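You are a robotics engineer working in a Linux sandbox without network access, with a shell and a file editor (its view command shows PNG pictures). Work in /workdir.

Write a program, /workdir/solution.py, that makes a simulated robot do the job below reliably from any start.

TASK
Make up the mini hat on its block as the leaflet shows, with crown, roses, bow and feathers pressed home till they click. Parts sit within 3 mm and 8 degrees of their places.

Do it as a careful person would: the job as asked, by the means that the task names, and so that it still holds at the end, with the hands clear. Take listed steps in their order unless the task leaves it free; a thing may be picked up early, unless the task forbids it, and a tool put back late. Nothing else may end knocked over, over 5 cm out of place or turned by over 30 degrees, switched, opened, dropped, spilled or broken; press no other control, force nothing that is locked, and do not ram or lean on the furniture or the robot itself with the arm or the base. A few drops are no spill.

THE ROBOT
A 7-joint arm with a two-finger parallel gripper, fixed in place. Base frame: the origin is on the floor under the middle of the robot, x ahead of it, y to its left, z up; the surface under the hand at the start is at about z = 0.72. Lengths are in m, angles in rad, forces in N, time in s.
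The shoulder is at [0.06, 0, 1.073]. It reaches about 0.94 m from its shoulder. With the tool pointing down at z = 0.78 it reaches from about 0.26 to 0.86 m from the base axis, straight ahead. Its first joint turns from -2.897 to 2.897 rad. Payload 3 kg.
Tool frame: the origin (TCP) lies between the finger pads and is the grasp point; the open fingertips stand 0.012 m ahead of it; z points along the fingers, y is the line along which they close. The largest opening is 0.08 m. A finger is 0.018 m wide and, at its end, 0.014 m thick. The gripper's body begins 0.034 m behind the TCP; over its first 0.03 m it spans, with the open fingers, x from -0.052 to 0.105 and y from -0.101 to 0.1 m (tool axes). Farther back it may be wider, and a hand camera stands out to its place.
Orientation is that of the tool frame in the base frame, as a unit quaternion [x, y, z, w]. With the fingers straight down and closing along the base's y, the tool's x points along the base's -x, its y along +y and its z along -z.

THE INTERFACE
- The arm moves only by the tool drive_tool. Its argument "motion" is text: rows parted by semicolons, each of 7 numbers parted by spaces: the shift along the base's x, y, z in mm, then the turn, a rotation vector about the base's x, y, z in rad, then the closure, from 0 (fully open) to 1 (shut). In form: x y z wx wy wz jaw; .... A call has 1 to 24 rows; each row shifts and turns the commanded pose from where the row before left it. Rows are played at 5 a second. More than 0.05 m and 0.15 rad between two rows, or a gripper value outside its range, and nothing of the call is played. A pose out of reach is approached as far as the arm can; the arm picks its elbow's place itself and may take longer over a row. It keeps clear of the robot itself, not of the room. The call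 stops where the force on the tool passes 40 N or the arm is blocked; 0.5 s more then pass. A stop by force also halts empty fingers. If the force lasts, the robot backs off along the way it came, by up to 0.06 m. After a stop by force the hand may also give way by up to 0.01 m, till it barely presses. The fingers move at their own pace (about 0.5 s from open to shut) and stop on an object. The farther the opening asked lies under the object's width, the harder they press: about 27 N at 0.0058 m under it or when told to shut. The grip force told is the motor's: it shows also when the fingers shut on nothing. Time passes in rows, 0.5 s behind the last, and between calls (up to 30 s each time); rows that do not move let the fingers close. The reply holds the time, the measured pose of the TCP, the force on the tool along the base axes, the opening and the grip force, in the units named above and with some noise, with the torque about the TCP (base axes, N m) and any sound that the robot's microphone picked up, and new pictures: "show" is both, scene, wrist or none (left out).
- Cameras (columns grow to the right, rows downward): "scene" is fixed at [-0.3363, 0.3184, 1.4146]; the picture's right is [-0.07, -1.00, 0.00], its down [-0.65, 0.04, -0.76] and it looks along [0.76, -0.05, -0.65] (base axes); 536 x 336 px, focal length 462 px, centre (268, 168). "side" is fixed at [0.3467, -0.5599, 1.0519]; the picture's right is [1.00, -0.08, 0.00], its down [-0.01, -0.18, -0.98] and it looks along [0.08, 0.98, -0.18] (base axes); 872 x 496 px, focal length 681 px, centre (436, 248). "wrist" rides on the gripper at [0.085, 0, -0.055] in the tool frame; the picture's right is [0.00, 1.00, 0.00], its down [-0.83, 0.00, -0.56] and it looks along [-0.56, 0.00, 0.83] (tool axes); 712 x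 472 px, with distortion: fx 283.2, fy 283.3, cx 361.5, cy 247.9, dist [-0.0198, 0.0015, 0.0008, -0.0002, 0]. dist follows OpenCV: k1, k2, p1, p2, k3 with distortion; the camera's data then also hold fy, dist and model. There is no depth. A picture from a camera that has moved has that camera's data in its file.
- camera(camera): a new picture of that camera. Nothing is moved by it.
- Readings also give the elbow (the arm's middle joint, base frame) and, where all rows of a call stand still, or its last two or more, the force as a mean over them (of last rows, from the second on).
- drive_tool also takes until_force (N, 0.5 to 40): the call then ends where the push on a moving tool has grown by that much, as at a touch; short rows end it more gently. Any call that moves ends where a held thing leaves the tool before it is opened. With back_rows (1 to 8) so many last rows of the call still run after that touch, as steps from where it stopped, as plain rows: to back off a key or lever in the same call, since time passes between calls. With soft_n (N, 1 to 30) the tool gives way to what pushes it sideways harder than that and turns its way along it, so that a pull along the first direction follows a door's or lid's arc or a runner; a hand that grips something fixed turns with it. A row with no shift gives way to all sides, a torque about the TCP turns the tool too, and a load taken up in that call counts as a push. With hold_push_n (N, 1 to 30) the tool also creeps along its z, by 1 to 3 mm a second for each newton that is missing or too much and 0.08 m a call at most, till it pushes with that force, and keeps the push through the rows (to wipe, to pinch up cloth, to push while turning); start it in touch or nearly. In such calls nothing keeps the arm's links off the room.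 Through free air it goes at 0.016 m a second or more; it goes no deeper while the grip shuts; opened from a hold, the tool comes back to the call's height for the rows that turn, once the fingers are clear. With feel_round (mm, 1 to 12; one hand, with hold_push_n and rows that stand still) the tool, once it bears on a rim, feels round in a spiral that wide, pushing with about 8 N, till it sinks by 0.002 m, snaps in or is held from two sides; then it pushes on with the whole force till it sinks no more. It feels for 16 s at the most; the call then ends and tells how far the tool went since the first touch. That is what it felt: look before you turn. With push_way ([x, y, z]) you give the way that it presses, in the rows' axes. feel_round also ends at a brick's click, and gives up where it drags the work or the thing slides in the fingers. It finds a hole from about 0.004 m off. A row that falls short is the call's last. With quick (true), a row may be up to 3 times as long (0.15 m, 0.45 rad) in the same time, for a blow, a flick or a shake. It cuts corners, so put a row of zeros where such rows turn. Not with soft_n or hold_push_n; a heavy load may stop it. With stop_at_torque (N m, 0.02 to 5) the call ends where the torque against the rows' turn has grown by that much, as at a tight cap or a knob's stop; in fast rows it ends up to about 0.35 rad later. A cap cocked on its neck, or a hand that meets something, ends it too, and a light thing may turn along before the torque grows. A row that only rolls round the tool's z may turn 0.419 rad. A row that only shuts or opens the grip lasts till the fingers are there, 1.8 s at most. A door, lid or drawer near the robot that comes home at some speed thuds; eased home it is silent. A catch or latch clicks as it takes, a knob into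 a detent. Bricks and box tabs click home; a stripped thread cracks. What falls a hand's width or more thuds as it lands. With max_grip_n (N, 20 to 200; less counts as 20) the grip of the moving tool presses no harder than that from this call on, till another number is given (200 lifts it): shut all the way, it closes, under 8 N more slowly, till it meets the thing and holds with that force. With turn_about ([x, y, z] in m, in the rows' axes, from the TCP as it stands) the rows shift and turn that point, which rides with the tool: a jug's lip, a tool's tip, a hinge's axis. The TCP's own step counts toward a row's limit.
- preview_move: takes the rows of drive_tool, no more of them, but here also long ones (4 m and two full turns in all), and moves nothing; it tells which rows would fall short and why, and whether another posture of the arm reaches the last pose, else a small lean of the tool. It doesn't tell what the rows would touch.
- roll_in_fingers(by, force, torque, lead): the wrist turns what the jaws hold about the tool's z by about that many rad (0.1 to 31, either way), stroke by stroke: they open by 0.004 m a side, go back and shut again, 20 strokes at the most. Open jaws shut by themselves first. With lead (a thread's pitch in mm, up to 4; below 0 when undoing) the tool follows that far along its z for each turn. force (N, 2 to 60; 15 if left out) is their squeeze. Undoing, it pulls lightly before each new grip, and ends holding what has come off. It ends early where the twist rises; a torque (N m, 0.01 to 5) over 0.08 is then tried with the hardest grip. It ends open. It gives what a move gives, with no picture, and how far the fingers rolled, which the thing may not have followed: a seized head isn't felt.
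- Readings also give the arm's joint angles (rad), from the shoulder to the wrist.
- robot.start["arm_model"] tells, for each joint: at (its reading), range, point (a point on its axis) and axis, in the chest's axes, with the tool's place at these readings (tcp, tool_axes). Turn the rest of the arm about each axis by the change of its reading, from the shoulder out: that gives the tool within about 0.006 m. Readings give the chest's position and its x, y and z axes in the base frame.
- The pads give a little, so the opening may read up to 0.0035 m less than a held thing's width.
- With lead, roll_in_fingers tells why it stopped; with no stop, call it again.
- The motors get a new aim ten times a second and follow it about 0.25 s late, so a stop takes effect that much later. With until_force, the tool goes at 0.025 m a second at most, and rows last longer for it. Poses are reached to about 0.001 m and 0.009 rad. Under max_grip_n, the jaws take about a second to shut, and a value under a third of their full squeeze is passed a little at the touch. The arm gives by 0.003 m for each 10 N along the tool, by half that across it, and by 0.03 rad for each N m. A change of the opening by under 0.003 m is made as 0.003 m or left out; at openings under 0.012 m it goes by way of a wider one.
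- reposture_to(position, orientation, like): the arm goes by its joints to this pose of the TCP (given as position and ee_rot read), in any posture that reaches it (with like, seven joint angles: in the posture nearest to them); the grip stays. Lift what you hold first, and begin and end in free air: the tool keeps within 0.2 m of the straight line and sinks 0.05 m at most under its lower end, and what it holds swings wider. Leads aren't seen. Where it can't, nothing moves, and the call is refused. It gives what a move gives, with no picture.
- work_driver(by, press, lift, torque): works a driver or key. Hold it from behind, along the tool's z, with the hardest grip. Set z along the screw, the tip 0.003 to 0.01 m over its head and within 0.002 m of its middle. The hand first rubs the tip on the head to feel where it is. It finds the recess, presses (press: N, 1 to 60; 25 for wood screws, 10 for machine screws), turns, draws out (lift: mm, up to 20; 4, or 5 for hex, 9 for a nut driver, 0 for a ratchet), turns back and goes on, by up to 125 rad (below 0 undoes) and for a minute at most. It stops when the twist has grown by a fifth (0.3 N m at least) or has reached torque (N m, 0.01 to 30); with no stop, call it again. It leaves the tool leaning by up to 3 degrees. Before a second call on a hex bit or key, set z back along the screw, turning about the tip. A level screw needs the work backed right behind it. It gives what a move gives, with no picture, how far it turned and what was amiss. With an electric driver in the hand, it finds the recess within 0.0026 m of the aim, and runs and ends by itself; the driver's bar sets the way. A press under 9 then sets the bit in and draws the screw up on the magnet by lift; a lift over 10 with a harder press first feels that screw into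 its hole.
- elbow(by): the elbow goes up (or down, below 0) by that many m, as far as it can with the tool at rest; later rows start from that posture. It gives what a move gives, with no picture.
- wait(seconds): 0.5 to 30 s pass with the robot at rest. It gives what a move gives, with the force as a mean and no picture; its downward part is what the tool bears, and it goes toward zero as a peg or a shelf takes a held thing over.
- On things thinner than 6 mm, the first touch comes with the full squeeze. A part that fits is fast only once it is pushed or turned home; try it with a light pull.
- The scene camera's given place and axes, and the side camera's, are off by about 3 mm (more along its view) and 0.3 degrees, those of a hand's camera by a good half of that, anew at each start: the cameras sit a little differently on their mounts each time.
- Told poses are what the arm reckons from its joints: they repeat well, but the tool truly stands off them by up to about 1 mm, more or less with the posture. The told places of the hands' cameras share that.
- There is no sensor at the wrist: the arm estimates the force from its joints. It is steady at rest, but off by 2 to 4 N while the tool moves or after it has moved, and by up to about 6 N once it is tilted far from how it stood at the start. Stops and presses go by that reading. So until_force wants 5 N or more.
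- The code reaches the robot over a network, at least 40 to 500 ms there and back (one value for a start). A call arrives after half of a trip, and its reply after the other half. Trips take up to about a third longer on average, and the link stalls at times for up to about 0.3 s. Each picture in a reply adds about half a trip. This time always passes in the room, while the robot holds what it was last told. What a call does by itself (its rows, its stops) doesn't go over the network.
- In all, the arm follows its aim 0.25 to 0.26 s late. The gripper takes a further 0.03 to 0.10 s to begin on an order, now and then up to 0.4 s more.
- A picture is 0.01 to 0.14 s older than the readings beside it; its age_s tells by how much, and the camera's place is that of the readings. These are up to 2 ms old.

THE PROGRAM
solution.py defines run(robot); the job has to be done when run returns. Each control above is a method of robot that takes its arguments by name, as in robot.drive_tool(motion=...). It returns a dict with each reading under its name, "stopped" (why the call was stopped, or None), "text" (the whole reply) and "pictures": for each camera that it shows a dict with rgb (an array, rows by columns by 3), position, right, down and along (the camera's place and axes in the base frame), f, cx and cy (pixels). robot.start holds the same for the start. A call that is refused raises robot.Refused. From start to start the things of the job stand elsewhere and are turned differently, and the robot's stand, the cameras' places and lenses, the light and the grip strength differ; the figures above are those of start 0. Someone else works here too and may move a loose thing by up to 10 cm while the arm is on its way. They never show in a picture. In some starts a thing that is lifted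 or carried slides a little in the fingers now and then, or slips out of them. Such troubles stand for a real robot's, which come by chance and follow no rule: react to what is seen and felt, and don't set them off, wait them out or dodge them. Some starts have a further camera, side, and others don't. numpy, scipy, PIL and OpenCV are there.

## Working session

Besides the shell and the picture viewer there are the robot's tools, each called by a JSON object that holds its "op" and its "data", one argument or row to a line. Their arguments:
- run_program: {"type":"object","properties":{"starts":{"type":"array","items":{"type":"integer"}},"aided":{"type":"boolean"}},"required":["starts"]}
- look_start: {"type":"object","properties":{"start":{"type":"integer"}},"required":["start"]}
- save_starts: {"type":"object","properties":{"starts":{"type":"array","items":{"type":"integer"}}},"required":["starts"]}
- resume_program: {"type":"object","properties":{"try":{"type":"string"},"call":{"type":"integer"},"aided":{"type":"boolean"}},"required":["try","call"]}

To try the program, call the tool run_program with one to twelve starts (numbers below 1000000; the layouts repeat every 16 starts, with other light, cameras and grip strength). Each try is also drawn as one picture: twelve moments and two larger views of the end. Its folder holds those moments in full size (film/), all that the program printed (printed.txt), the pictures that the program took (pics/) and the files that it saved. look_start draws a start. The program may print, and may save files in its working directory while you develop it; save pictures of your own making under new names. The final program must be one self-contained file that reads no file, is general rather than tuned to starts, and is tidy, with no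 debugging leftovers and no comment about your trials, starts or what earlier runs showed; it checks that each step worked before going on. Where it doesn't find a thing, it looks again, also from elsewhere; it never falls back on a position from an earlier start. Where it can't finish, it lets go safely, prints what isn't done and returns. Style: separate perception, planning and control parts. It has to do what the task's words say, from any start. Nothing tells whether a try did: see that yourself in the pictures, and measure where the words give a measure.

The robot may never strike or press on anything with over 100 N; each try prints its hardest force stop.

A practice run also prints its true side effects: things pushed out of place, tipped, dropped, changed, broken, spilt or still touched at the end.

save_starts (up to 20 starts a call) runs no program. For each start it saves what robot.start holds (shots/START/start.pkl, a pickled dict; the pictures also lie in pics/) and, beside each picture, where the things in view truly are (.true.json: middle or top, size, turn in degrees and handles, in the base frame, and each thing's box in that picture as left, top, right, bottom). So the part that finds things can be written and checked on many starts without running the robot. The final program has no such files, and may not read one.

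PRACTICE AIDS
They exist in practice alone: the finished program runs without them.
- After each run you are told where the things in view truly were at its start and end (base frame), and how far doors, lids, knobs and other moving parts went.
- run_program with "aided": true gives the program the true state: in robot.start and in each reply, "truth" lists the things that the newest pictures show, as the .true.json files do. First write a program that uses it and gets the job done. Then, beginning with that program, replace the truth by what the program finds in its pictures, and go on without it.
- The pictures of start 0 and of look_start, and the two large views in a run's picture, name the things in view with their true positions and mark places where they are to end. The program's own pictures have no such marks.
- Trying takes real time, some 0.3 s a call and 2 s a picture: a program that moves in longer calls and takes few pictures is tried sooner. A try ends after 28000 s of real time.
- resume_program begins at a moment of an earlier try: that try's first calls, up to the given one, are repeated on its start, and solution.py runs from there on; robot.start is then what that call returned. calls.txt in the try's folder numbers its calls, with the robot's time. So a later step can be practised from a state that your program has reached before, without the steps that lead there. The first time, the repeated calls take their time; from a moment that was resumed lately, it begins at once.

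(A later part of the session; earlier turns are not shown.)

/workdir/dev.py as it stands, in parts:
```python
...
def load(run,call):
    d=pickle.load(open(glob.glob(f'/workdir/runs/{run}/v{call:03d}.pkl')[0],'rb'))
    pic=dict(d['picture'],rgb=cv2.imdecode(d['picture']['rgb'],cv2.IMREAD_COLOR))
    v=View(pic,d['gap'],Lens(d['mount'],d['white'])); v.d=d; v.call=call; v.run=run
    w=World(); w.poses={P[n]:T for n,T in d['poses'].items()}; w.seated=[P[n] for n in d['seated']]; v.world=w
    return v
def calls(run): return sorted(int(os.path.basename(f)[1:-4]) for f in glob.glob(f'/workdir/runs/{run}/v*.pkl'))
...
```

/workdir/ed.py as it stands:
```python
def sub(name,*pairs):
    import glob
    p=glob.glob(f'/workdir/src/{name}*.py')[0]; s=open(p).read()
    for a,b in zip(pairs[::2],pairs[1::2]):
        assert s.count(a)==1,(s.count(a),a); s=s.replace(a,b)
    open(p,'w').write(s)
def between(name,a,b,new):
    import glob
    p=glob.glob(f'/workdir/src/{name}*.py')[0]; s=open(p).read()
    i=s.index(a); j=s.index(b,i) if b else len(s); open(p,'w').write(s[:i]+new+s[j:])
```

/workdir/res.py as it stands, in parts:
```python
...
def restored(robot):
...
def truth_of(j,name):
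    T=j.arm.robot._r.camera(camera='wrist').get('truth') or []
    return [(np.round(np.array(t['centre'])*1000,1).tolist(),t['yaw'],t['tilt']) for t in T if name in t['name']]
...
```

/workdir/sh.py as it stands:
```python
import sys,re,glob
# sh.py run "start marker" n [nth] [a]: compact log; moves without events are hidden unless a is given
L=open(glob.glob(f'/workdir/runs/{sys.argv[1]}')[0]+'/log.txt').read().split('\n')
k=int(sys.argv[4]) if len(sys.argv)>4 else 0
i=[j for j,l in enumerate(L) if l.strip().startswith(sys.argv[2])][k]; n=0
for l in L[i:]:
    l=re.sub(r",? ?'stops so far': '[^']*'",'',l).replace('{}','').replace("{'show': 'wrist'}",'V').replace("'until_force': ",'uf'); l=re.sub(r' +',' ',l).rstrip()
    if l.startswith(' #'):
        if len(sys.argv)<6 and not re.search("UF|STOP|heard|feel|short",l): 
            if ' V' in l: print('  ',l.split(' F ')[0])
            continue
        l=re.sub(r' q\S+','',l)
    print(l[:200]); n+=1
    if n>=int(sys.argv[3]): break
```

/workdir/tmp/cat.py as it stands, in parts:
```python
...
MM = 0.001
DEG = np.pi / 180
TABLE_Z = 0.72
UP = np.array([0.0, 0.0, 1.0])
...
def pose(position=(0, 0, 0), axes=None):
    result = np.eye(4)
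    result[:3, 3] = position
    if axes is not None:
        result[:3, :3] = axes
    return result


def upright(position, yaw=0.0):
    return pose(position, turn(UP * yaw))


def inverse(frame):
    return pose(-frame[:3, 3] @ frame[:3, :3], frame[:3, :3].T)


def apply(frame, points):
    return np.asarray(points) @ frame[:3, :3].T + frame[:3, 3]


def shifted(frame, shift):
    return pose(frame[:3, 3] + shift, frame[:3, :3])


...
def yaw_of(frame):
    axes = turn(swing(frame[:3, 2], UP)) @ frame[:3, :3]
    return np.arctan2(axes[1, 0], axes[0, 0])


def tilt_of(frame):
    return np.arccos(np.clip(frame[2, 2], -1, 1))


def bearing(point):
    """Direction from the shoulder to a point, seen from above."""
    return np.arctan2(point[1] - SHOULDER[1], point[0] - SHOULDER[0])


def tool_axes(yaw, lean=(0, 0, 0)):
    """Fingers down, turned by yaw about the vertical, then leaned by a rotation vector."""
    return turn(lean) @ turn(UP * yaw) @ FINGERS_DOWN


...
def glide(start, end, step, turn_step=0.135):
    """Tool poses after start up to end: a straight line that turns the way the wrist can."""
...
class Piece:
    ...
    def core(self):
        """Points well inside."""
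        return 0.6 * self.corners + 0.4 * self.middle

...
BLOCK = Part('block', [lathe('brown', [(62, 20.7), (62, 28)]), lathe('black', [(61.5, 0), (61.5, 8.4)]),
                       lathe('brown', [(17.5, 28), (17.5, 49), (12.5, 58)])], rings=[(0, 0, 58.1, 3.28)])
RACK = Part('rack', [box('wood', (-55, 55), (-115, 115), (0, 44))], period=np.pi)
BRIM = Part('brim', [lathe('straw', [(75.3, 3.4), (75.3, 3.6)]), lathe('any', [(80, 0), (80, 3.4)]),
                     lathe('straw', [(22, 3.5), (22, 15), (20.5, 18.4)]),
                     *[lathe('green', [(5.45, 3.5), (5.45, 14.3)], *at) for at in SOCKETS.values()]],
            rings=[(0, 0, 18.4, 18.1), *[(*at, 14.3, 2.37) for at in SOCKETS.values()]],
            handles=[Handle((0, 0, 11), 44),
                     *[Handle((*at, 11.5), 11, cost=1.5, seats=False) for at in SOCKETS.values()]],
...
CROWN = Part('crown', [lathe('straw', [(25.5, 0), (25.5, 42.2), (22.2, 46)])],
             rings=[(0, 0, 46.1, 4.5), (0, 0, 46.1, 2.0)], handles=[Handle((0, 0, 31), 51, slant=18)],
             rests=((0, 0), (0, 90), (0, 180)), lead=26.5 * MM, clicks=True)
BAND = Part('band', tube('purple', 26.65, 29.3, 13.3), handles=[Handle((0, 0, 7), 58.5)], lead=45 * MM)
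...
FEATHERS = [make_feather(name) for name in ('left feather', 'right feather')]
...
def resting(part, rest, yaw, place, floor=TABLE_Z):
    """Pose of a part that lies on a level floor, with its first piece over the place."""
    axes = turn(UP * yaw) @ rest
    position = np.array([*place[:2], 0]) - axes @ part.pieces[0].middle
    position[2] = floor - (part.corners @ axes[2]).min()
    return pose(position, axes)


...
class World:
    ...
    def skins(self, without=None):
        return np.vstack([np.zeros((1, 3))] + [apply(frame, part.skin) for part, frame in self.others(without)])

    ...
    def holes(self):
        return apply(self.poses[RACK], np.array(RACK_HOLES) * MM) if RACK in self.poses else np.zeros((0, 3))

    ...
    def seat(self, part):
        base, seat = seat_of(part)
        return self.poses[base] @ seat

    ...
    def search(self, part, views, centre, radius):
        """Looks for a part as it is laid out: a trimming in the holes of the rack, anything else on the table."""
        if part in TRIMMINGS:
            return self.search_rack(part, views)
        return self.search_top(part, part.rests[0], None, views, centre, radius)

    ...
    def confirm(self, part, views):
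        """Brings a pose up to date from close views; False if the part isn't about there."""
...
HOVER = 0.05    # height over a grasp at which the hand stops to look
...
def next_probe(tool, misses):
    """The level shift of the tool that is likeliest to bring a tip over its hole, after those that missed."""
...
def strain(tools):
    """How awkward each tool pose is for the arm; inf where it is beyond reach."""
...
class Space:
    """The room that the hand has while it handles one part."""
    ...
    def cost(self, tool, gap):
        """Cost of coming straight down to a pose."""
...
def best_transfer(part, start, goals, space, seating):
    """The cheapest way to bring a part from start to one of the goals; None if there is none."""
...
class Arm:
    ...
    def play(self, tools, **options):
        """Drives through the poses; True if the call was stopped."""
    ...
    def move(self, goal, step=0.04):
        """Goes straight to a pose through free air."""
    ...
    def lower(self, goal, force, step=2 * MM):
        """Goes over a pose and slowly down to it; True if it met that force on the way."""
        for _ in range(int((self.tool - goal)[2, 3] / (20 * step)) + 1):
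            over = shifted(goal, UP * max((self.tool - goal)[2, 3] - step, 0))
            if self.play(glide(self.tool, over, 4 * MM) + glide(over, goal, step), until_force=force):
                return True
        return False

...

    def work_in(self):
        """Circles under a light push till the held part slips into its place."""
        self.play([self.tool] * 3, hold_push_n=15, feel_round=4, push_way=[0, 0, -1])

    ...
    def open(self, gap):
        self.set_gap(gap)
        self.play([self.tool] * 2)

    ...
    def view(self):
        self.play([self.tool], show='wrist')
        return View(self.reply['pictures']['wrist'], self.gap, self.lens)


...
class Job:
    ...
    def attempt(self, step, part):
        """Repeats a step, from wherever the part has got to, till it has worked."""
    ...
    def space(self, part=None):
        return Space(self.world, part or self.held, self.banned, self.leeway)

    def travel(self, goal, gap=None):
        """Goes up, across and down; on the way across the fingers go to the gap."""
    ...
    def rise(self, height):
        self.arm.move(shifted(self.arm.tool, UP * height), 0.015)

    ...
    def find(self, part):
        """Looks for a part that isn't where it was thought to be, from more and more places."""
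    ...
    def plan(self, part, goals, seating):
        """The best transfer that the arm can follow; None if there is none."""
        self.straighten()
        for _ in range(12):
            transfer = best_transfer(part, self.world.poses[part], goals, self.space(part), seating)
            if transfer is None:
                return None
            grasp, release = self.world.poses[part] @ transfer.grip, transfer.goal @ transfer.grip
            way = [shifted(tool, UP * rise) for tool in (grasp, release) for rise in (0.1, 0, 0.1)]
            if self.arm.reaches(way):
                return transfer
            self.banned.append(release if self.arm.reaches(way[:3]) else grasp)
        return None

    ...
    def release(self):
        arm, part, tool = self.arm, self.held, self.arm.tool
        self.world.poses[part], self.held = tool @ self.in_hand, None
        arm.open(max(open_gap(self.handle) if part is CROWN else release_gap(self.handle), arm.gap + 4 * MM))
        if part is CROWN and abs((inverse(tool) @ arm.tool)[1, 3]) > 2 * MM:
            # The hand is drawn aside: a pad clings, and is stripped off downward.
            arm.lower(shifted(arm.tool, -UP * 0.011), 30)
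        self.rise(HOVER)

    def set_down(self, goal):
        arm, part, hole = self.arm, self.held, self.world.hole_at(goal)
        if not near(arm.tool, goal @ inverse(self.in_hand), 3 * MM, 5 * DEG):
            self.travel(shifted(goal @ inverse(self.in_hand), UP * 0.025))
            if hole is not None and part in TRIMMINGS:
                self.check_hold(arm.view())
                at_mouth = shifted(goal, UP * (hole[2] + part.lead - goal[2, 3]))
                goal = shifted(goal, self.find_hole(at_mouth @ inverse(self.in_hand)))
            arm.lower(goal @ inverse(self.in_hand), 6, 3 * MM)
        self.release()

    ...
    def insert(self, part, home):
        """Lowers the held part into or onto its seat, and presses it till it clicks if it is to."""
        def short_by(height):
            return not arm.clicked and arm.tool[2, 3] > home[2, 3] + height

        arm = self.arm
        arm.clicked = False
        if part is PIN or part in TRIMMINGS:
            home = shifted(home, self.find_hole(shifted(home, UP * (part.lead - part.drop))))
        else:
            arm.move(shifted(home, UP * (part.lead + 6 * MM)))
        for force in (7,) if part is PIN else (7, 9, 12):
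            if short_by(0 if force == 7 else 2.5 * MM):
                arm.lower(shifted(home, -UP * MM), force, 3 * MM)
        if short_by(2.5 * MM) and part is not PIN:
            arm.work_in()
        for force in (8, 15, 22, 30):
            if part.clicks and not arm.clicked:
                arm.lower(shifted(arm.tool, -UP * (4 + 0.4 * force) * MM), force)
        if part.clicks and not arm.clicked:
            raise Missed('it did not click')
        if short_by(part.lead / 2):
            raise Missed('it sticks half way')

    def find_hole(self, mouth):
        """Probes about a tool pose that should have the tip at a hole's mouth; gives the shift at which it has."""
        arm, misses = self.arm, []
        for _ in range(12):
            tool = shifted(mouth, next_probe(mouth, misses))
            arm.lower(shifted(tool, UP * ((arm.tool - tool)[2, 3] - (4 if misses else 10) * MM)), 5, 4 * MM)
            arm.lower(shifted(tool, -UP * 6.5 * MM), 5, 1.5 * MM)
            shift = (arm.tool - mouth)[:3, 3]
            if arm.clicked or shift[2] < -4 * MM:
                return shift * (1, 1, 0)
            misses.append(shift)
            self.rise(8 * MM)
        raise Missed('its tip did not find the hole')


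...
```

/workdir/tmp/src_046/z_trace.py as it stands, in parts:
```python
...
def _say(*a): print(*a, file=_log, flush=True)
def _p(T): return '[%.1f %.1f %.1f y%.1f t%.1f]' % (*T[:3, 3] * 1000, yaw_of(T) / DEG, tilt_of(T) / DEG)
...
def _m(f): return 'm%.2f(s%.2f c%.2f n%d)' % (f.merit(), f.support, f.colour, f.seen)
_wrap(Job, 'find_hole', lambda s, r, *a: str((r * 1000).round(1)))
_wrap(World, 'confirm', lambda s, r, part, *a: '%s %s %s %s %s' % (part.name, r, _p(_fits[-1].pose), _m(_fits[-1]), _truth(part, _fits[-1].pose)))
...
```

```bash
cd /workdir && python - <<'EOF'
import glob,re
for f in sorted(glob.glob('runs/0[45]*/log.txt')):
    L=open(f).read().split('\n'); 
    for i,l in enumerate(L):
        if l.startswith('> set_down'):
            k=i+1; n=0; res=None; part=None
            while k<len(L) and not L[k].startswith('>'):
                if "'until_force': 5} UF" in L[k]: n+=1
                if 'find_hole' in L[k]: res=L[k].strip()[:30]
                if 'did not find' in L[k]: res='FAIL'
                if L[k].startswith('  held'): part=L[k][7:20]+' '+L[k][-38:]
                k+=1
            if res: print(f[5:18],part,n,res)
EOF
```

```text
042_start10/l None 1 find_hole [-0.3 -0.6 -0. ] (0.
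042_start13/l None 1 find_hole [ 0.6 -0.4 -0. ] (0.
042_start13/l None 1 find_hole [-0.3  0.2  0. ] (0.
042_start13/l None 1 find_hole [-0.5 -0.1  0. ] (0.
042_start13/l None 1 find_hole [-0.2 -0.7  0. ] (0.
042_start13/l None 1 find_hole [-0.7  0.2  0. ] (0.
042_start13/l None 1 find_hole [-0.2 -0.2  0. ] (0.
043_start119/ None 0 find_hole [ 0.3  0.4 -0. ] (0.
043_start119/ None 0 find_hole [-0.1 -0.4 -0. ] (0.
043_start119/ None 4 find_hole [ 1.8  0.2 -0. ] (0.
043_start119/ None 0 find_hole [ 0.1 -0.4 -0. ] (0.
045_start119/ None 1 find_hole [-0.5 -1.3 -0. ] (0.
045_start119/ None 1 find_hole [-0.7 -1.6 -0. ] (0.
045_start119/ None 2 find_hole [-1.1 -0.3 -0. ] (0.
045_start119/ None 1 find_hole [-0.1  0.2 -0. ] (0.
045_start119/ None 12 FAIL
045_start119/ None 5 find_hole [-0.9 -2.7 -0. ] (0.
045_start125/ None 1 find_hole [-0.  -0.7 -0. ] (0.
045_start125/ None 1 find_hole [ 0.4 -0.1 -0. ] (0.
045_start126/ None 1 find_hole [-0.7  0.2 -0. ] (0.
045_start126/ None 0 find_hole [ 0.4 -0.4 -0. ] (0.
045_start126/ None 12 FAIL
045_start126/ None 12 FAIL
045_start126/ None 9 find_hole [-0.3  2.4 -0. ] (0.
046_start124/ None 1 find_hole [ 0.1 -0.6 -0. ] (0.
046_start124/ None 12 FAIL
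046_start124/ None 12 FAIL
046_start124/ None 12 FAIL
046_start124/ None 12 FAIL
046_start124/ None 12 FAIL
046_start124/ None 12 FAIL
046_start124/ None 12 FAIL
046_start125/ None 10 find_hole [-0.7  0.1 -0. ] (0.
046_start125/ None 13 FAIL
046_start125/ None 13 FAIL
046_start125/ None 14 FAIL
046_start125/ None 12 FAIL
046_start125/ None 12 FAIL
046_start125/ None 13 FAIL
046_start125/ None 12 FAIL
046_start126/ None 0 find_hole [ 0.4  0.2 -0. ] (0.
046_start126/ None 1 find_hole [ 0.2 -0.7 -0. ] (0.
050_start129/ left feather  0.4]; err(-1.6 1.6 -0.3) true y-152 t3 12 FAIL
050_start129/ left feather  0.4]; err(-0.5 1.2 -1.1) true y-145 t1 12 FAIL
050_start129/ left feather  0.6]; err(-0.1 0.3 -0.7) true y-152 t3 10 find_hole [-1.6 -0.2 -0. ] (0.
050_start136/ left feather   -0.1]; err(0.1 2.4 -0.2) true y172 t2 1 find_hole [ 0.3  1.1 -0. ] (0.
050_start141/ right feather  -0.3]; err(0.1 1.7 -0.4) true y173 t1 4 find_hole [-0.1  2.1 -0. ] (0.
```

```bash
cd /workdir && python sh.py '050_start141*' '!! right feather: it slipped' 60 0 | cut -c1-200 | grep -v '^    #' | head -50; python sh.py '050_start131*' '!! left feather: it slipped' 80 0 | cut -c1-200 | grep -v '^    #' | grep -v 'uf5'| head -60
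```

```text
!! right feather: it slipped out of the fingers
> release
> find right feather
> withdraw
 search right feather [715.0 200.3 764.0 y-130.5 t0.0] m0.14 (2.9s)
 find_again right feather True [623.2 339.3 726.2 y83.6 t94.0] err(-1.2 1.6 -0.2) true y84 t94 (11.8s)
> mount right feather
 plan None (0.0s)
> stage right feather
 plan None (0.1s)
 plan right feather cost 9.2 h[ 0. 2. 11.] grip [0. 0. 8.] at [634.8 338.0 735.4 y143 l4] to [312.4 478.8 735.4 y118 l4] (0.2s)
> take right feather
 confirm right feather True [624.1 338.5 726.2 y84.3 t94.0] m0.38(s0.42 c0.83 n151) err(-0.3 1.3 -0.2) true y84 t94 (0.1s)
 held right feather m0.18(s0.21 c0.73 n130) d[ 5.6 -0. 80.1] r[ 0. -0. 0.7]; m0.35(s0.39 c0.83 n137) d[ 0. 0. -1.4] r[0.2 1.8 0.1]; err(-1.8 2.2 -1.7) true y82 t95
> set_down
> release
> find right feather
> withdraw
 search right feather [590.1 142.1 764.0 y-69.0 t0.0] m0.00 (2.3s)
 find_again right feather True [301.4 479.9 726.2 y88.9 t94.0] err(-1.4 0.5 -0.2) true y88 t94 (13.8s)
> withdraw
 plan None (0.0s)
> stage right feather
 plan right feather cost 6.4 h[ 0. 2. 11.] grip [-4. 0. 8.] at [315.6 479.6 736.1 y-63 l49] to [590.1 131.1 781.5 y76 l45] (0.6s)
> take right feather
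 confirm right feather True [301.1 479.9 726.2 y88.4 t94.0] m0.56(s0.60 c0.87 n107) err(-1.7 0.2 -0.2) true y88 t94 (0.1s)
 held right feather m0.23(s0.31 c0.55 n78) d[-60.5 0.3 52.4] r[-0.8 -0. 0.7]; m0.43(s0.50 c0.73 n48) d[ 0.4 -0.1 0.4] r[ 0.3 3. -0.2]; err(-0.5 0.0 -1.3) true y89 t93
> set_down
 held right feather m0.06(s0.15 c0.17 n164) d[57.5 0.1 57.5] r[ 0.1 0. -0.1]; m0.42(s0.59 c0.51 n49) d[ 0.4 -0. 0.4] r[ 0.5 -5.2 -0.3]; err(0.1 1.7 -0.4) true y173 t1
 #445 772s [590.0 130.6 785.6 y77 l45] F [-0.3, -1.3, -0.7] g10.8 {uf5} UF
 #448 776s [590.2 131.8 785.8 y77 l45] F [-0.5, 0.1, -2.0] g10.8 {uf5} UF
 #451 780s [588.3 131.4 785.8 y77 l44] F [-0.1, -2.5, -1.4] g10.6 {uf5} UF
 #454 784s [589.7 129.3 785.7 y77 l45] F [0.0, -0.6, -1.6] g10.8 {uf5} UF
 find_hole [-0.1 2.1 -0. ] (0.1s)
> release
> find right feather
 #463 796s [514.9 126.1 939.6 y-0 l0] F [-0.7, 0.3, -0.6] g16.5 {'heard': 'thud'}
 confirm rack True [670.0 193.8 720.0 y-38.6 t0.0] m0.73(s0.75 c0.95 n237) err(-0.0 1.8 0.0) true y-39 t0 (0.2s)
 search right feather [667.6 233.4 764.0 y-35.4 t0.0] m0.12 (2.1s)
 find_again right feather True [547.4 133.5 726.2 y-11.9 t94.0] err(-0.2 0.3 -1.2) true y-12 t94 (26.1s)
 plan None (0.0s)
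> stage right feather
 plan None (0.2s)
 plan None (0.3s)
> find right feather
 confirm rack True [669.9 194.3 720.0 y-38.9 t0.0] m0.76(s0.78 c0.95 n209) err(-0.1 2.3 0.0) true y-39 t0 (0.3s)
 search right feather [667.1 240.4 764.0 y-177.3 t0.0] m0.09 (3.9s)
 find_again right feather True [542.8 133.7 725.8 y57.0 t77.0] err(0.4 -2.1 1.6) true y-12 t94 (21.9s)
!! right feather: the hand has no way to take it
> mount right feather
!! left feather: it slipped out of the fingers
> release
> find left feather
 search left feather [485.2 113.0 764.0 y-72.8 t0.0] m0.07 (3.0s)
 find_again left feather False (17.0s)
 confirm rack True [564.8 161.3 720.0 y-41.7 t0.0] m0.76(s0.80 c0.91 n252) err(0.8 -1.7 0.0) true y-42 t0 (0.2s)
 search left feather [485.6 116.8 764.0 y131.8 t0.0] m0.11 (2.7s)
 find_again left feather False (16.1s)
> withdraw
 search left feather [485.1 112.6 764.0 y-104.0 t0.0] m0.07 (2.2s)
 find_again left feather False (14.2s)
> survey
> withdraw
> withdraw
> withdraw
> withdraw
 search rack [565.6 160.1 720.0 y138.2 t0.0] m0.82 (6.7s)
 confirm rack True [564.7 161.4 720.0 y138.3 t0.0] m0.66(s0.69 c0.91 n336) err(0.7 -1.6 0.0) true y-42 t0 (0.2s)
 search left feather [647.6 209.7 764.0 y-41.0 t0.0] m0.53 (3.0s)
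 search right feather [486.0 116.6 764.0 y135.0 t0.0] m0.10 (2.3s)
 search right feather [486.0 116.7 764.0 y135.6 t0.0] m0.10 (2.1s)
 search pin [551.9 393.8 727.7 y53.6 t81.5] m0.65 (5.2s)
> mount left feather
 plan left feather cost 0.4 h[ 3. 0. 52.] grip [0. 0. 0.] at [649.8 207.7 816.0 y-60 l0] to [397.3 290.9 814.5 y-3 l0] (0.0s)
> take left feather
 confirm left feather True [647.0 209.4 764.0 y-38.3 t0.0] m0.55(s0.65 c0.73 n111) err(0.7 -0.1 0.1) true y-42 t0 (0.1s)
 held left feather m0.30(s0.40 c0.55 n36) d[-0.2 -0.1 5.7] r[ 0.1 -0.4 -0. ]; m0.65(s0.77 c0.72 n39) d[-0. -0. -0.9] r[ 0.3 0.7 -0. ]; err(1.1 -1.0 -0.1) true y-38 t0
> line_up left feather
 held left feather m0.24(s0.37 c0.43 n35) d[-0. 0. 10.5] r[-0.1 0. 0. ]; m0.64(s0.73 c0.76 n39) d[-0. 0. -0.4] r[0.2 0.5 0.1]; err(1.3 0.4 0.2) true y38 t0
 confirm brim True [445.7 291.1 748.3 y39.2 t0.1] m0.53(s0.67 c0.63 n182) err(0.8 -0.8 0.5) true y39 t0 (0.1s)
> insert left feather
!! left feather: its tip did not find the hole
> line_up left feather
 held left feather m0.33(s0.48 c0.45 n35) d[-0. -0. 10.5] r[ 0. 0.1 -0. ]; m0.65(s0.74 c0.78 n39) d[-0. 0. -0.4] r[ 0.1 0.5 -0. ]; err(1.0 0.3 0.1) true y39 t0
 confirm brim True [445.2 291.3 748.5 y38.8 t0.1] m0.60(s0.72 c0.68 n184) err(0.2 -0.6 0.7) true y39 t0 (0.1s)
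> insert left feather
 find_hole [ 0.6 -0.2 -0. ] (0.0s)
 #421 676s [396.2 290.3 817.3 y-2 l1] F [-1.5, -0.5, 1.5] g2.9 {uf7} UF
 #422 677s [396.1 290.3 817.3 y-2 l1] F [-2.8, -0.1, 2.0] g2.9 {uf8} UF
 #423 679s [396.5 290.5 817.3 y-2 l1] F [-2.0, -0.4, 2.1] g2.9 {uf15} UF
 #424 680s [396.8 290.2 815.8 y-2 l1] F [-0.2, 0.0, 0.0] g2.9 {uf22} UF
 #425 683s [396.2 290.3 814.1 y-2 l0] F [0.1, -0.2, -0.2] g2.9 {uf30} UF {'heard': 'snap'}
> release
 confirm_seated left feather True [393.9 287.3 763.0 y40.4 t0.1] off [ 0.6 -0.6 0.2] m0.47(s0.55 c0.71 n119) err(0.3 0.0 0.1) true y38 t0 (0.1s)
> mount right feather
> find right feather
 confirm rack True [564.8 161.3 720.0 y-41.7 t0.0] m0.73(s0.78 c0.89 n252) err(0.8 -1.7 0.0) true y-42 t0 (0.2s)
 search right feather [604.4 251.2 764.0 y-161.3 t0.0] m0.16 (2.3s)
 find_again right feather True [399.6 264.8 758.3 y165.4 t94.0] err(0.4 -0.4 -0.2) true y166 t94 (9.8s)
> withdraw
 plan None (0.0s)
> stage right feather
 plan None (0.3s)
 plan None (0.2s)
> find right feather
 search right feather [564.1 206.6 764.0 y-83.9 t0.0] m0.04 (2.6s)
 find_again right feather True [399.8 264.3 758.3 y165.6 t94.0] err(0.5 -0.9 -0.2) true y166 t94 (10.4s)
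!! right feather: the hand has no way to take it
> mount right feather
 plan None (0.0s)
```

```bash
cd /workdir && python - <<'EOF'
import glob,re,collections
C=collections.Counter(); n=0; S=collections.Counter()
for f in sorted(glob.glob('runs/0[2-4]*/log.txt')):
    t=open(f).read()
    if 'DROP' in t or 'mount brim' not in t or 'END' not in t: continue
    n+=1
    s=re.findall(r'!! (.*): it slipped out',t)
    if s: print(f[5:18],s, 'done' if 'made up' in t else 'NOT')
    for p in s: C[p]+=1
    for p in re.findall(r'!! (.*): it has slid',t): S[p]+=1
print(n,C,S)
H=collections.Counter()
for f in sorted(glob.glob('runs/04[789]*/log.txt')):
    L=open(f).read().split('\n')
    for i,l in enumerate(L):
        if l.startswith('> insert'):
            k=i+1;n=0
            while k<len(L) and not L[k].startswith('>'):
                n+="'until_force': 5} UF" in L[k]; k+=1
            H[(l.split()[-1],n)]+=1
print(sorted(H.items()))
EOF
```

```text
021_start0/lo ['bow'] NOT
039_start64/l ['band'] done
045_start126/ ['left feather'] NOT
046_start126/ ['pin'] done
047_start213/ ['crown'] done
048_start216/ ['pin'] done
049_start220/ ['pin'] done
049_start223/ ['band'] done
69 Counter({'pin': 3, 'band': 2, 'bow': 1, 'left feather': 1, 'crown': 1}) Counter({'pink rose': 1})
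[(('band', 0), 18), (('bow', 0), 12), (('bow', 1), 3), (('bow', 2), 1), (('bow', 3), 1), (('bow', 7), 1), (('brim', 0), 18), (('crown', 0), 18), (('feather', 0), 30), (('feather', 1), 3), (('feather', 2), 2), (('feather', 3), 1), (('pin', 0), 16), (('pin', 2), 1), (('rose', 0), 46), (('rose', 1), 6), (('rose', 2), 1), (('rose', 4), 1)]
```

```bash
cd /workdir && cp -r src tmp/src_051 && python - <<'EOF'
from ed import *
sub('70', """            arm.lower(shifted(arm.tool, -UP * 0.011), 30)
        self.rise(HOVER)
""", """            arm.lower(shifted(arm.tool, -UP * 0.011), 30)
        if part in FEATHERS and tilt_of(self.world.poses[part]) < 45 * DEG and not self.handle.seats:
            arm.move(arm.tool @ pose((0, 0, -0.016)), 8 * MM)   # out from under the vane
        self.rise(HOVER)
""")
EOF
cat > tmp/fd.py <<'EOF'
import sys; sys.path.insert(0,'/workdir')
from dev import *
import re,collections
def state(run,marker):
    L=open(glob.glob(f'/workdir/runs/{run}/log.txt')[0]).read().split('\n')
    i=[k for k,l in enumerate(L) if l.startswith(marker)][0]
    c=next(int(re.search(r'#(\d+)',l).group(1)) for l in L[i:] if "'show'" in l)
    v=load(run,c); w=v.world; W=pickle.load(open(glob.glob(f'/workdir/runs/{run}/world.pkl')[0],'rb')); w.clutter=W['clutter']; w.raised=W['raised']
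    v0=load(run,calls(run)[19]); w.on_table=[p for k in (BLOCK,BRIM,CROWN,BAND,RACK) if k in v0.world.poses for p in apply(v0.world.poses[k],k.corners)]
    return w
def samples(run,n,rng):
    for part in FEATHERS:
        w=state(run,'> take '+part.name); a=w.poses[part][:3,3].copy(); b=w.seat(part)[:3,3]; k=0
        while k<n:
            p=a+(b-a)*np.clip(rng.uniform(-.15,1.15),0,1)+rng.normal(size=3)*.02
            for under in (BRIM,RACK,None):
                floor=w.poses[under][2,3]+under.pieces[0].corners[:,2].max() if under else TABLE_Z
                T=resting(part,part.rests[rng.integers(2)],rng.uniform(0,6.28),p,floor); pts=apply(T,part.skin); fer=apply(T,part.pieces[0].core())
                if under and cKDTree(apply(w.poses[under],under.skin)[:,:2]).query(fer[:,:2])[0].max()>.004: continue
                obst=np.vstack([w.skins(part),w.clutter]); obst=obst[obst[:,2]>floor+.002]
                if under is None: obst=obst[(obst[:,2]<floor+.02)|(obst[:,2]>floor+.04)]
                if cKDTree(obst[:,:2]).query(pts[:,:2])[0].min()<.003: break
                w.poses[part]=T; k+=1; yield w,part,(under.name if under else 'table'); break
if __name__=='__main__':
    rng=np.random.default_rng(0); C=collections.Counter()
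    for run in ['047_start%d'%s for s in range(208,214)]+['048_start%d'%s for s in (214,215,216,218,219)]+['049_start%d'%s for s in (220,221,222,223)]:
        for w,part,where in samples(run,4,rng):
            res='none'; T=w.poses[part]
            for lee in (0,.0025,.005,.01):
                if best_transfer(part,T,[(resting(part,r,y,(2,2)) if 0 else T,0) for r in [0] for y in [0]],Space(w,part,(),lee),False): res='take%g'%(lee*1000); break
            C[where,res]+=1
    for k in sorted(C): print(k,C[k])
EOF
time python tmp/fd.py
```

```text
('brim', 'none') 1
('brim', 'take0') 4
('brim', 'take10') 4
('rack', 'none') 5
('rack', 'take0') 78
('rack', 'take10') 1
('rack', 'take5') 1
('table', 'none') 15
('table', 'take0') 11
real	3m8.738s
user	3m8.081s
sys	0m0.565s
```

```bash
cd /workdir && python - <<'EOF'
from ed import *
sub('70', """                goal = shifted(goal, self.find_hole(at_mouth @ inverse(self.in_hand)))
""", """                goal = shifted(goal, self.find_hole(at_mouth @ inverse(self.in_hand), feel=True))
""", """    def find_hole(self, mouth):""", """    def find_hole(self, mouth, feel=False):""",
"""        for _ in range(12):
            tool = shifted(mouth, next_probe(mouth, misses))
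            arm.lower(shifted(tool, UP * ((arm.tool - tool)[2, 3] - (4 if misses else 10) * MM)), 5, 4 * MM)
            arm.lower(shifted(tool, -UP * 6.5 * MM), 5, 1.5 * MM)
""", """        for count in range(12):
            tool = shifted(mouth, next_probe(mouth, misses))
            arm.lower(shifted(tool, UP * ((arm.tool - tool)[2, 3] - (4 if misses else 10) * MM)), 5, 4 * MM)
            arm.lower(shifted(tool, -UP * 6.5 * MM), 5, 1.5 * MM)
            if feel and count % 4 == 1 and (arm.tool - mouth)[2, 3] > -4 * MM:
                arm.work_in(8)
""", "            arm.work_in()\n", "            arm.work_in(15)\n")
sub('60', "def work_in(self):", "def work_in(self, force):", "hold_push_n=15", "hold_push_n=force")
EOF
cat > tmp/e2.py <<'EOF'
def run(robot):
    j=restored(robot); arm=j.arm; part=j.held
    now=arm.tool@j.in_hand
    hole=min(j.world.holes(),key=lambda h:np.linalg.norm(h-now[:3,3]))
    j.origin=now
    j.set_down(upright(hole+UP*.004,yaw_of(now)))
    _say(truth_of(j,'feather'))
    j.find(part)
    j.attempt(j.mount,part)
EOF
ls runs/050_start141/v44*.pkl; python res.py 050_start141 443 tmp/e2.py
```

```text
runs/050_start141/v443.pkl
```

{"op": "resume_program", "data": {
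  "try": "050_start141",
  "call": 443,
  "aided": true
}}

```text
start 141: the program crashed; ended at 798 s after 10 calls; force stops 0; side effects: ht rack is still touched; ht plume is still touched; picture: runs/052_start141/film.png
truly, at the start (base frame, m): hat block middle [0.529, 0.336, 0.749], turned 113.0 degrees; straw hat brim middle [0.273, 0.527, 0.729], turned 136.0 degrees; hat band middle [0.393, 0.62, 0.726], turned -99.0 degrees; pearl hatpin middle [0.799, 0.259, 0.725], turned -156.0 degrees; straw hat crown middle [0.646, 0.394, 0.743], turned 141.0 degrees; hat feather middle [0.709, 0.276, 0.799], turned -39.0 degrees; hat rose middle [0.637, 0.104, 0.769], turned -39.0 degrees; hat rose middle [0.628, 0.188, 0.769], turned -39.0 degrees; hat rose middle [0.59, 0.141, 0.769], turned -39.0 degrees; hat bow middle [0.674, 0.15, 0.768], turned -39.0 degrees; hat feather middle [0.756, 0.239, 0.799], turned -39.0 degrees; trimmings block middle [0.67, 0.192, 0.742], turned -39.0 degrees
truly, at the end (base frame, m): hat block middle [0.529, 0.336, 0.749], turned 113.0 degrees; straw hat brim middle [0.528, 0.336, 0.757], turned 38.0 degrees; hat band middle [0.528, 0.335, 0.759], turned -120.0 degrees; pearl hatpin middle [0.799, 0.259, 0.725], turned -156.0 degrees; straw hat crown middle [0.528, 0.336, 0.775], turned 119.0 degrees; hat feather middle [0.583, 0.143, 0.801], turned 172.0 degrees; hat rose middle [0.496, 0.294, 0.767], turned -164.0 degrees; hat rose middle [0.539, 0.285, 0.767], turned 37.0 degrees; hat rose middle [0.574, 0.312, 0.767], turned 38.0 degrees; hat bow middle [0.576, 0.356, 0.766], turned -142.0 degrees; hat feather middle [0.482, 0.338, 0.798], turned 38.0 degrees; trimmings block middle [0.67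, 0.192, 0.742], turned -39.0 degrees; mini hat leaflet middle [0.685, 0.572, 0.853], turned -45.0 degrees
Traceback (most recent call last):
  File "solution.py", line 1869, in run
    j.set_down(upright(hole+UP*.004,yaw_of(now)))
    ~~~~~~~~~~^^^^^^^^^^^^^^^^^^^^^^^^^^^^^^^^^^^
  File "solution.py", line 1802, in g
    t0 = _tm.process_time(); r = f(s, *a, **k)
                                 ~^^^^^^^^^^^^
  File "solution.py", line 1624, in set_down
    goal = shifted(goal, self.find_hole(at_mouth @ inverse(self.in_hand), feel=True))
                         ~~~~~~~~~~~~~~^^^^^^^^^^^^^^^^^^^^^^^^^^^^^^^^^^^^^^^^^^^^^
  File "solution.py", line 1803, in g
    if show: _say(' ', name, show(s, r, *a, **k), '(%.1fs)' % (_tm.process_time() - t0))
                             ~~~~^^^^^^^^^^^^^^^
TypeError: <lambda>() got an unexpected keyword argument 'feel'
```

```bash
cd /workdir && python sh.py '052*' '> set_down' 50 0 | cut -c1-230
```

```text
> set_down
    #447 772s [590.5 131.4 805.6 y77 l45]
 held right feather m0.06(s0.14 c0.15 n157) d[56.7 0.4 57.6] r[ 0.1 -0. -0.1]; m0.47(s0.69 c0.46 n49) d[0.7 0.1 0.7] r[ 0.5 1.8 -0.8]; err(0.4 1.6 -1.2) true y173 t1
 #449 776s [590.2 130.8 785.7 y76 l45] F [-0.4, -0.7, -1.7] g10.8 {uf5} UF
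 #452 780s [589.9 133.0 784.4 y76 l45] F [0.4, -2.9, -1.8] g10.6 {uf5} UF
 #453 798s [589.9 133.4 778.8 y76 l45] F [-0.9, 1.7, 4.9] g10.8 {'hold_push_n': 8, 'feel_round': 4, 'push_way': [0, 0, -1]} {'the tool went since the first touch': [-0.0001, 0.0006, 0.0]}
```

```bash
cd /workdir && sed -i "s/_wrap(Job, 'find_hole', lambda s, r, \*a:/_wrap(Job, 'find_hole', lambda s, r, *a, **k:/" src/z_trace.py && python res.py 050_start141 443 tmp/e2.py
```

```text
(no output)
```

{"op": "resume_program", "data": {
  "try": "050_start141",
  "call": 443,
  "aided": true
}}

```text
start 141: the program ran to its end; ended at 840 s after 47 calls; force stops 0; side effects: none; picture: runs/053_start141/film.png
truly, at the start (base frame, m): hat block middle [0.529, 0.336, 0.749], turned 113.0 degrees; straw hat brim middle [0.273, 0.527, 0.729], turned 136.0 degrees; hat band middle [0.393, 0.62, 0.726], turned -99.0 degrees; pearl hatpin middle [0.799, 0.259, 0.725], turned -156.0 degrees; straw hat crown middle [0.646, 0.394, 0.743], turned 141.0 degrees; hat feather middle [0.709, 0.276, 0.799], turned -39.0 degrees; hat rose middle [0.637, 0.104, 0.769], turned -39.0 degrees; hat rose middle [0.628, 0.188, 0.769], turned -39.0 degrees; hat rose middle [0.59, 0.141, 0.769], turned -39.0 degrees; hat bow middle [0.674, 0.15, 0.768], turned -39.0 degrees; hat feather middle [0.756, 0.239, 0.799], turned -39.0 degrees; trimmings block middle [0.67, 0.192, 0.742], turned -39.0 degrees
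truly, at the end (base frame, m): hat block middle [0.529, 0.336, 0.749], turned 113.0 degrees; straw hat brim middle [0.528, 0.336, 0.757], turned 37.0 degrees; hat band middle [0.528, 0.335, 0.759], turned -120.0 degrees; pearl hatpin middle [0.799, 0.259, 0.725], turned -156.0 degrees; straw hat crown middle [0.528, 0.336, 0.775], turned 119.0 degrees; hat feather middle [0.549, 0.389, 0.798], turned 36.0 degrees; hat rose middle [0.496, 0.294, 0.767], turned -165.0 degrees; hat rose middle [0.539, 0.285, 0.767], turned 37.0 degrees; hat rose middle [0.574, 0.312, 0.767], turned 38.0 degrees; hat bow middle [0.576, 0.355, 0.766], turned -143.0 degrees; hat feather middle [0.482, 0.338, 0.798], turned 38.0 degrees; mini hat leaflet middle [0.685, 0.572, 0.853], turned -45.0 degrees; trimmings block middle [0.67, 0.192, 0.742], turned -39.0 degrees
```

```bash
cd /workdir && python sh.py '053*' '> set_down' 50 0 | cut -c1-230
```

```text
> set_down
    #447 772s [589.8 131.2 805.6 y77 l45]
 held right feather m0.07(s0.16 c0.16 n161) d[57.1 0.3 58. ] r[ 0.1 -0. -0.2]; m0.43(s0.65 c0.43 n49) d[-0. -0.1 -0.1] r[0.2 0.1 0.1]; err(-0.1 2.1 0.1) true y173 t1
 #449 776s [590.5 130.4 785.8 y77 l45] F [0.2, -0.2, -2.3] g10.6 {uf5} UF
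 find_hole [-0.2 1.9 -0. ] (0.0s)
> release
[([583.0, 142.0, 799.0], 173.0, 0), ([482.0, 338.0, 798.0], 38.0, 0)]
> find right feather
    #460 790s [516.2 124.9 940.3 y0 l0]
    #463 794s [577.2 74.0 940.6 y77 l0]
    #466 799s [543.0 201.0 940.0 y-77 l0]
 confirm rack True [669.9 193.6 720.0 y-38.6 t0.0] m0.75(s0.77 c0.94 n237) err(-0.1 1.6 0.0) true y-39 t0 (0.2s)
 search right feather [589.7 141.6 764.0 y174.3 t0.0] m0.58 (2.9s)
 find_again right feather True [589.7 141.6 764.0 y174.3 t0.0] err(-0.5 0.3 0.1) true y173 t0 (3.1s)
> mount right feather
 plan right feather cost 0.4 h[ 3. 0. 52.] grip [0. 0. 0.] at [586.7 141.9 816.0 y159 l0] to [544.3 388.7 814.1 y-1 l0] (0.0s)
> take right feather
    #471 812s [586.2 141.8 865.5 y159 l0]
 confirm right feather True [590.1 143.0 764.0 y173.8 t0.0] m0.66(s0.78 c0.73 n127) err(-0.2 1.8 0.1) true y173 t0 (0.1s)
    #478 822s [587.2 143.7 846.7 y158 l0]
 held right feather m0.25(s0.35 c0.50 n36) d[-0.1 -0.2 6.7] r[ 0.2 -0.2 -0.1]; m0.66(s0.81 c0.67 n39) d[-0. -0. -0.4] r[ 0.5 0.1 -0.2]; err(-0.4 0.5 -0.0) true y173 t0
> line_up right feather
    #482 830s [543.6 388.2 838.1 y-1 l0]
 held right feather m0.29(s0.40 c0.53 n35) d[-0. -0.1 10.5] r[ 0.1 -0. -0. ]; m0.69(s0.79 c0.76 n39) d[-0. -0. -0.3] r[0.1 0.4 0. ]; err(-0.1 0.8 -0.7) true y37 t0
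 confirm brim True [527.0 336.7 748.2 y37.0 t0.2] m0.58(s0.67 c0.75 n144) err(-1.0 0.8 0.4) true y38 t0 (0.1s)
> insert right feather
 find_hole [ 0.4 0.2 -0. ] (0.0s)
 #486 836s [544.6 388.2 814.0 y-2 l0] F [-0.6, -0.9, 0.3] g2.6 {uf8} UF {'heard': 'snap'}
> release
    #489 839s [545.2 388.0 863.4 y-2 l0]
 confirm_seated right feather True [543.0 386.1 762.1 y38.9 t0.4] off [-0. -0.1 -0.2] m0.66(s0.75 c0.78 n122) err(-0.3 1.9 -0.8) true y36 t0 (0.1s)
```

```bash
cd /workdir && ls runs/050_start141/v4[6-9]*.pkl runs/050_start135/v0[5-9]*.pkl | tr '\n' ' '; cat > tmp/e3.py <<'EOF'
def run(robot):
    j=restored(robot); arm=j.arm; part=FEATHERS[1]; w=j.world
    _say(truth_of(j,'feather'), _p(w.poses[part]))
    for at in ((3,0,45),(0,0,8),(3,0,25)):
        T=w.poses[part]; c=apply(T,np.array(at)*MM); top=c[2]+(.0055 if at[2]<16 else 0)
        sp=j.space(part)
        tools=[pose([*c[:2],top+.012],tool_axes(bearing(c)+a*DEG)) for a in range(-90,150,15)]
        costs=[sp.cost(t,0.0)+strain(t) for t in tools]; _say(np.round(costs,1))
        tool=tools[int(np.argmin(costs))]
        j.travel(shifted(tool,UP*.02),1e-6)
        arm.lower(shifted(tool,-UP*.004),5,.0015); _say(truth_of(j,'feather'))
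        way=np.array([-.025,-.005,0])
        arm.play(glide(arm.tool,shifted(arm.tool,way),.004),hold_push_n=4,push_way=[0,0,-1]); _say(truth_of(j,'feather'))
        j.rise(.05)
        w.poses[part]=shifted(T,way)
        if not w.confirm(part,[arm.view()]): j.find(part)
EOF
python res.py 050_start141 $(ls runs/050_start141/v4[7-9]*.pkl | head -2 | tail -1 | sed 's/.*v\([0-9]*\).pkl/\1/') tmp/e3.py; ls runs/050_start141/v4[7-9]*.pkl | head -2 | tail -1; grep -n -A3 'find_again right feather True \[547' runs/050_start141/log.txt | head; sed -n '/find_again right feather True \[547/,$p' runs/050_start141/log.txt | grep -m1 "'show'" | cut -c1-30
```

```text
runs/050_start135/v051.pkl runs/050_start135/v054.pkl runs/050_start135/v057.pkl runs/050_start135/v062.pkl runs/050_start135/v066.pkl runs/050_start135/v072.pkl runs/050_start135/v078.pkl runs/050_start135/v083.pkl runs/050_start135/v089.pkl runs/050_start135/v093.pkl runs/050_start135/v098.pkl runs/050_start141/v464.pkl runs/050_start141/v467.pkl runs/050_start141/v470.pkl runs/050_start141/v474.pkl runs/050_start141/v477.pkl runs/050_start141/v480.pkl runs/050_start141/v484.pkl runs/050_start141/v487.pkl runs/050_start141/v490.pkl runs/050_start141/v494.pkl runs/050_start141/v474.pkl
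611:  find_again right feather True [547.4 133.5 726.2 y-11.9 t94.0] err(-0.2 0.3 -1.2) true y-12 t94 (26.1s)
612-  plan None (0.0s)
613-> stage right feather
614-  plan None (0.2s)
--
643:  find_again right feather True [547.6 135.1 725.8 y91.0 t77.0] err(-15.0 5.0 1.6) true y-12 t94 (16.0s)
644-!! right feather: the hand has no way to take it
645-> mount right feather
646-  plan None (0.5s)
--
   #474 841s [495.4 144.3 893.
```

{"op": "resume_program", "data": {
  "try": "050_start141",
  "call": 474,
  "aided": true
}}

```text
start 141: the program ran to its end; ended at 932 s after 49 calls; force stops 0; side effects: none; picture: runs/054_start141/film.png
truly, at the start (base frame, m): hat block middle [0.529, 0.336, 0.749], turned 113.0 degrees; straw hat brim middle [0.273, 0.527, 0.729], turned 136.0 degrees; hat band middle [0.393, 0.62, 0.726], turned -99.0 degrees; pearl hatpin middle [0.799, 0.259, 0.725], turned -156.0 degrees; straw hat crown middle [0.646, 0.394, 0.743], turned 141.0 degrees; hat feather middle [0.709, 0.276, 0.799], turned -39.0 degrees; hat rose middle [0.637, 0.104, 0.769], turned -39.0 degrees; hat rose middle [0.628, 0.188, 0.769], turned -39.0 degrees; hat rose middle [0.59, 0.141, 0.769], turned -39.0 degrees; hat bow middle [0.674, 0.15, 0.768], turned -39.0 degrees; hat feather middle [0.756, 0.239, 0.799], turned -39.0 degrees; trimmings block middle [0.67, 0.192, 0.742], turned -39.0 degrees
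truly, at the end (base frame, m): hat block middle [0.529, 0.336, 0.749], turned 113.0 degrees; straw hat brim middle [0.528, 0.336, 0.757], turned 38.0 degrees; hat band middle [0.528, 0.335, 0.759], turned -120.0 degrees; pearl hatpin middle [0.799, 0.259, 0.725], turned -156.0 degrees; straw hat crown middle [0.528, 0.336, 0.775], turned 119.0 degrees; hat feather middle [0.539, 0.157, 0.725], turned -13.0 degrees; hat rose middle [0.496, 0.294, 0.767], turned -164.0 degrees; hat rose middle [0.539, 0.285, 0.767], turned 37.0 degrees; hat rose middle [0.574, 0.312, 0.767], turned 38.0 degrees; hat bow middle [0.576, 0.356, 0.766], turned -142.0 degrees; hat feather middle [0.482, 0.338, 0.798], turned 38.0 degrees; trimmings block middle [0.67, 0.192, 0.742], turned -39.0 degrees; mini hat leaflet middle [0.685, 0.572, 0.853], turned -45.0 degrees
```

```bash
cd /workdir && cat runs/054*/log.txt | grep -v 'preview' | cut -c1-230
```

```text
[([562.0, 166.0, 725.0], -12.0, 94), ([482.0, 338.0, 798.0], 38.0, 0)] [547.4 133.5 726.2 y-11.9 t94.0]
[inf 0.7 0.4 0.4 inf inf inf inf inf inf inf inf inf 0.5 0.3 0.4]
   #475 845s [559.3 175.8 893.0 y120 l0] F [-1.1, 0.2, -0.7] g0.0 q0.04    
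   #476 847s [559.5 177.5 755.5 y120 l0] F [-0.2, -1.1, -0.6] g0.0 q0.04    
   #477 851s [559.9 176.7 737.9 y120 l0] F [0.0, -0.4, 0.6] g0.0 q0.02  {'until_force': 5} UF 
[([562.0, 166.0, 725.0], -12.0, 93)]
   #478 853s [536.1 171.8 737.5 y119 l0] F [2.3, 0.2, 5.1] g0.0 q0.02  {'hold_push_n': 4, 'push_way': [0, 0, -1]}  
[([542.0, 162.0, 725.0], -15.0, 94)]
   #479 855s [533.8 171.1 785.4 y119 l0] F [-1.1, 0.5, -0.5] g0.0 q0.05    
   #480 855s [536.8 171.8 786.9 y119 l0] F [-1.7, 0.1, -0.9] g0.0 q0.04    
   #481 856s [536.9 172.2 787.2 y119 l0] F [-1.7, -0.1, -0.5] g0.0 q0.04  {'show': 'wrist'}  
  confirm right feather True [525.1 130.0 726.2 y-14.7 t94.0] m0.49(s0.54 c0.82 n99) err(0.1 0.1 -1.2) true y-15 t94 (0.2s)
[0.9 0.4 0.1 0.1 0.1 0.1 0.1 0.1 0.1 0.2 inf 0.4 0.6 0.3 0.1 0.1]
   #482 858s [536.3 172.3 807.4 y119 l0] F [-1.1, -0.9, -0.1] g0.0 q0.05    
   #483 862s [527.2 136.0 807.0 y-15 l0] F [-1.0, -0.3, -1.5] g0.0 q-0.39    
   #484 863s [527.4 136.7 763.2 y-15 l0] F [-1.2, 0.4, -0.4] g0.0 q-0.31    
   #485 867s [527.0 136.5 744.0 y-15 l0] F [-0.7, -0.6, -0.5] g0.0 q-0.27  {'until_force': 5} UF 
[([541.0, 162.0, 726.0], -15.0, 90)]
   #486 869s [501.3 131.5 739.7 y-15 l0] F [-0.7, 0.3, -1.0] g0.0 q-0.23  {'hold_push_n': 4, 'push_way': [0, 0, -1]}  
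[([541.0, 160.0, 725.0], -14.0, 94)]
   #487 870s [500.8 132.0 789.5 y-15 l0] F [-1.4, -0.2, -0.5] g0.0 q-0.36    
   #488 871s [501.0 132.1 789.4 y-16 l0] F [-1.3, -0.1, -0.5] g0.0 q-0.36  {'show': 'wrist'}  
  confirm right feather False [513.8 125.3 726.2 y-20.2 t94.0] m0.27(s0.35 c0.59 n108) err(-8.3 -4.3 -1.2) true y-14 t94 (0.1s)
> find right feather
> withdraw
   #489 874s [501.3 131.8 890.0 y-15 l0] F [-0.7, 0.2, -0.7] g0.0 q-0.56    
   #490 875s [501.3 131.6 890.1 y-15 l0] F [-1.0, -0.4, -0.5] g0.0 q-0.06 reposture_to   
   #492 876s [501.4 131.6 893.9 y-15 l0] F [-1.4, -0.1, -1.0] g0.0 q-0.06    
   #493 877s [449.5 133.4 893.2 y0 l0] F [-1.2, -0.6, -0.9] g0.0 q-0.03    
   #494 878s [449.5 133.4 893.3 y-0 l0] F [-0.9, -0.5, -1.0] g0.0 q-0.03  {'show': 'wrist'}  
   #496 881s [514.6 86.4 893.2 y78 l0] F [-0.9, 0.6, -0.6] g0.0 q-0.10    
   #497 882s [514.5 86.5 893.3 y78 l0] F [-0.9, 0.6, -0.5] g0.0 q-0.10  {'show': 'wrist'}  
   #499 886s [472.7 210.8 893.3 y-78 l0] F [0.2, -0.2, -0.1] g0.0 q-0.03    
   #500 887s [472.8 210.4 893.2 y-78 l0] F [0.3, -0.2, -0.3] g0.0 q-0.03  {'show': 'wrist'}  
  search right feather [638.7 104.9 764.0 y-51.5 t0.0] m0.10 (2.6s)
  find_again right feather True [524.9 127.5 726.2 y-13.9 t94.0] err(-0.6 -0.2 -1.2) true y-14 t94 (20.1s)
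[1.1 0.4 0.3 0.2 0.2 0.3 0.3 inf inf inf inf inf 0.8 0.3 0.3 0.2]
   #501 909s [533.9 150.5 893.8 y-45 l0] F [0.0, -0.3, 0.4] g0.0 q-0.07    
   #502 911s [534.2 151.3 756.4 y-45 l0] F [-0.8, -0.1, 0.4] g0.0 q-0.07    
   #503 914s [533.6 150.6 743.9 y-45 l0] F [-0.7, -0.9, 0.6] g0.0 q-0.06  {'until_force': 5} UF 
[([541.0, 159.0, 726.0], -15.0, 91)]
   #504 916s [508.1 145.4 741.6 y-45 l0] F [-0.1, -0.2, -0.2] g0.0 q-0.05  {'hold_push_n': 4, 'push_way': [0, 0, -1]}  
[([539.0, 157.0, 725.0], -13.0, 94)]
   #505 918s [508.3 146.0 792.5 y-45 l0] F [-0.5, -0.3, 0.1] g0.0 q-0.09    
   #506 918s [508.4 146.0 792.2 y-45 l0] F [-0.6, -0.3, 0.2] g0.0 q-0.09  {'show': 'wrist'}  
  confirm right feather False [512.5 117.3 726.3 y-17.8 t94.0] m0.30(s0.38 c0.60 n121) err(-8.8 -8.5 -1.2) true y-13 t94 (0.1s)
> find right feather
   #508 920s [508.4 146.1 893.5 y-45 l0] F [-0.9, 0.5, -0.2] g0.0 q-0.13    
   #509 922s [449.0 132.3 893.1 y0 l0] F [0.0, -0.1, -0.6] g0.0 q-0.11    
   #510 923s [449.2 132.2 893.2 y0 l0] F [-0.2, -0.1, -0.6] g0.0 q-0.11  {'show': 'wrist'}  
   #512 926s [514.6 84.7 894.0 y78 l0] F [-0.8, -0.6, -0.9] g0.0 q-0.17    
   #513 926s [514.3 84.8 894.2 y78 l0] F [-0.7, -0.3, -0.5] g0.0 q-0.18  {'show': 'wrist'}  
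   #515 931s [471.4 210.9 894.3 y-78 l0] F [-1.0, -0.4, -1.0] g0.0 q-0.09    
   #516 932s [471.4 210.6 894.4 y-78 l0] F [-1.0, -0.5, -1.0] g0.0 q-0.09  {'show': 'wrist'}  
  search right feather [636.7 107.8 764.0 y-70.7 t0.0] m0.11 (1.8s)
  find_again right feather True [524.3 124.4 726.2 y-12.6 t94.0] err(0.1 -0.0 -1.2) true y-13 t94 (12.9s)
```

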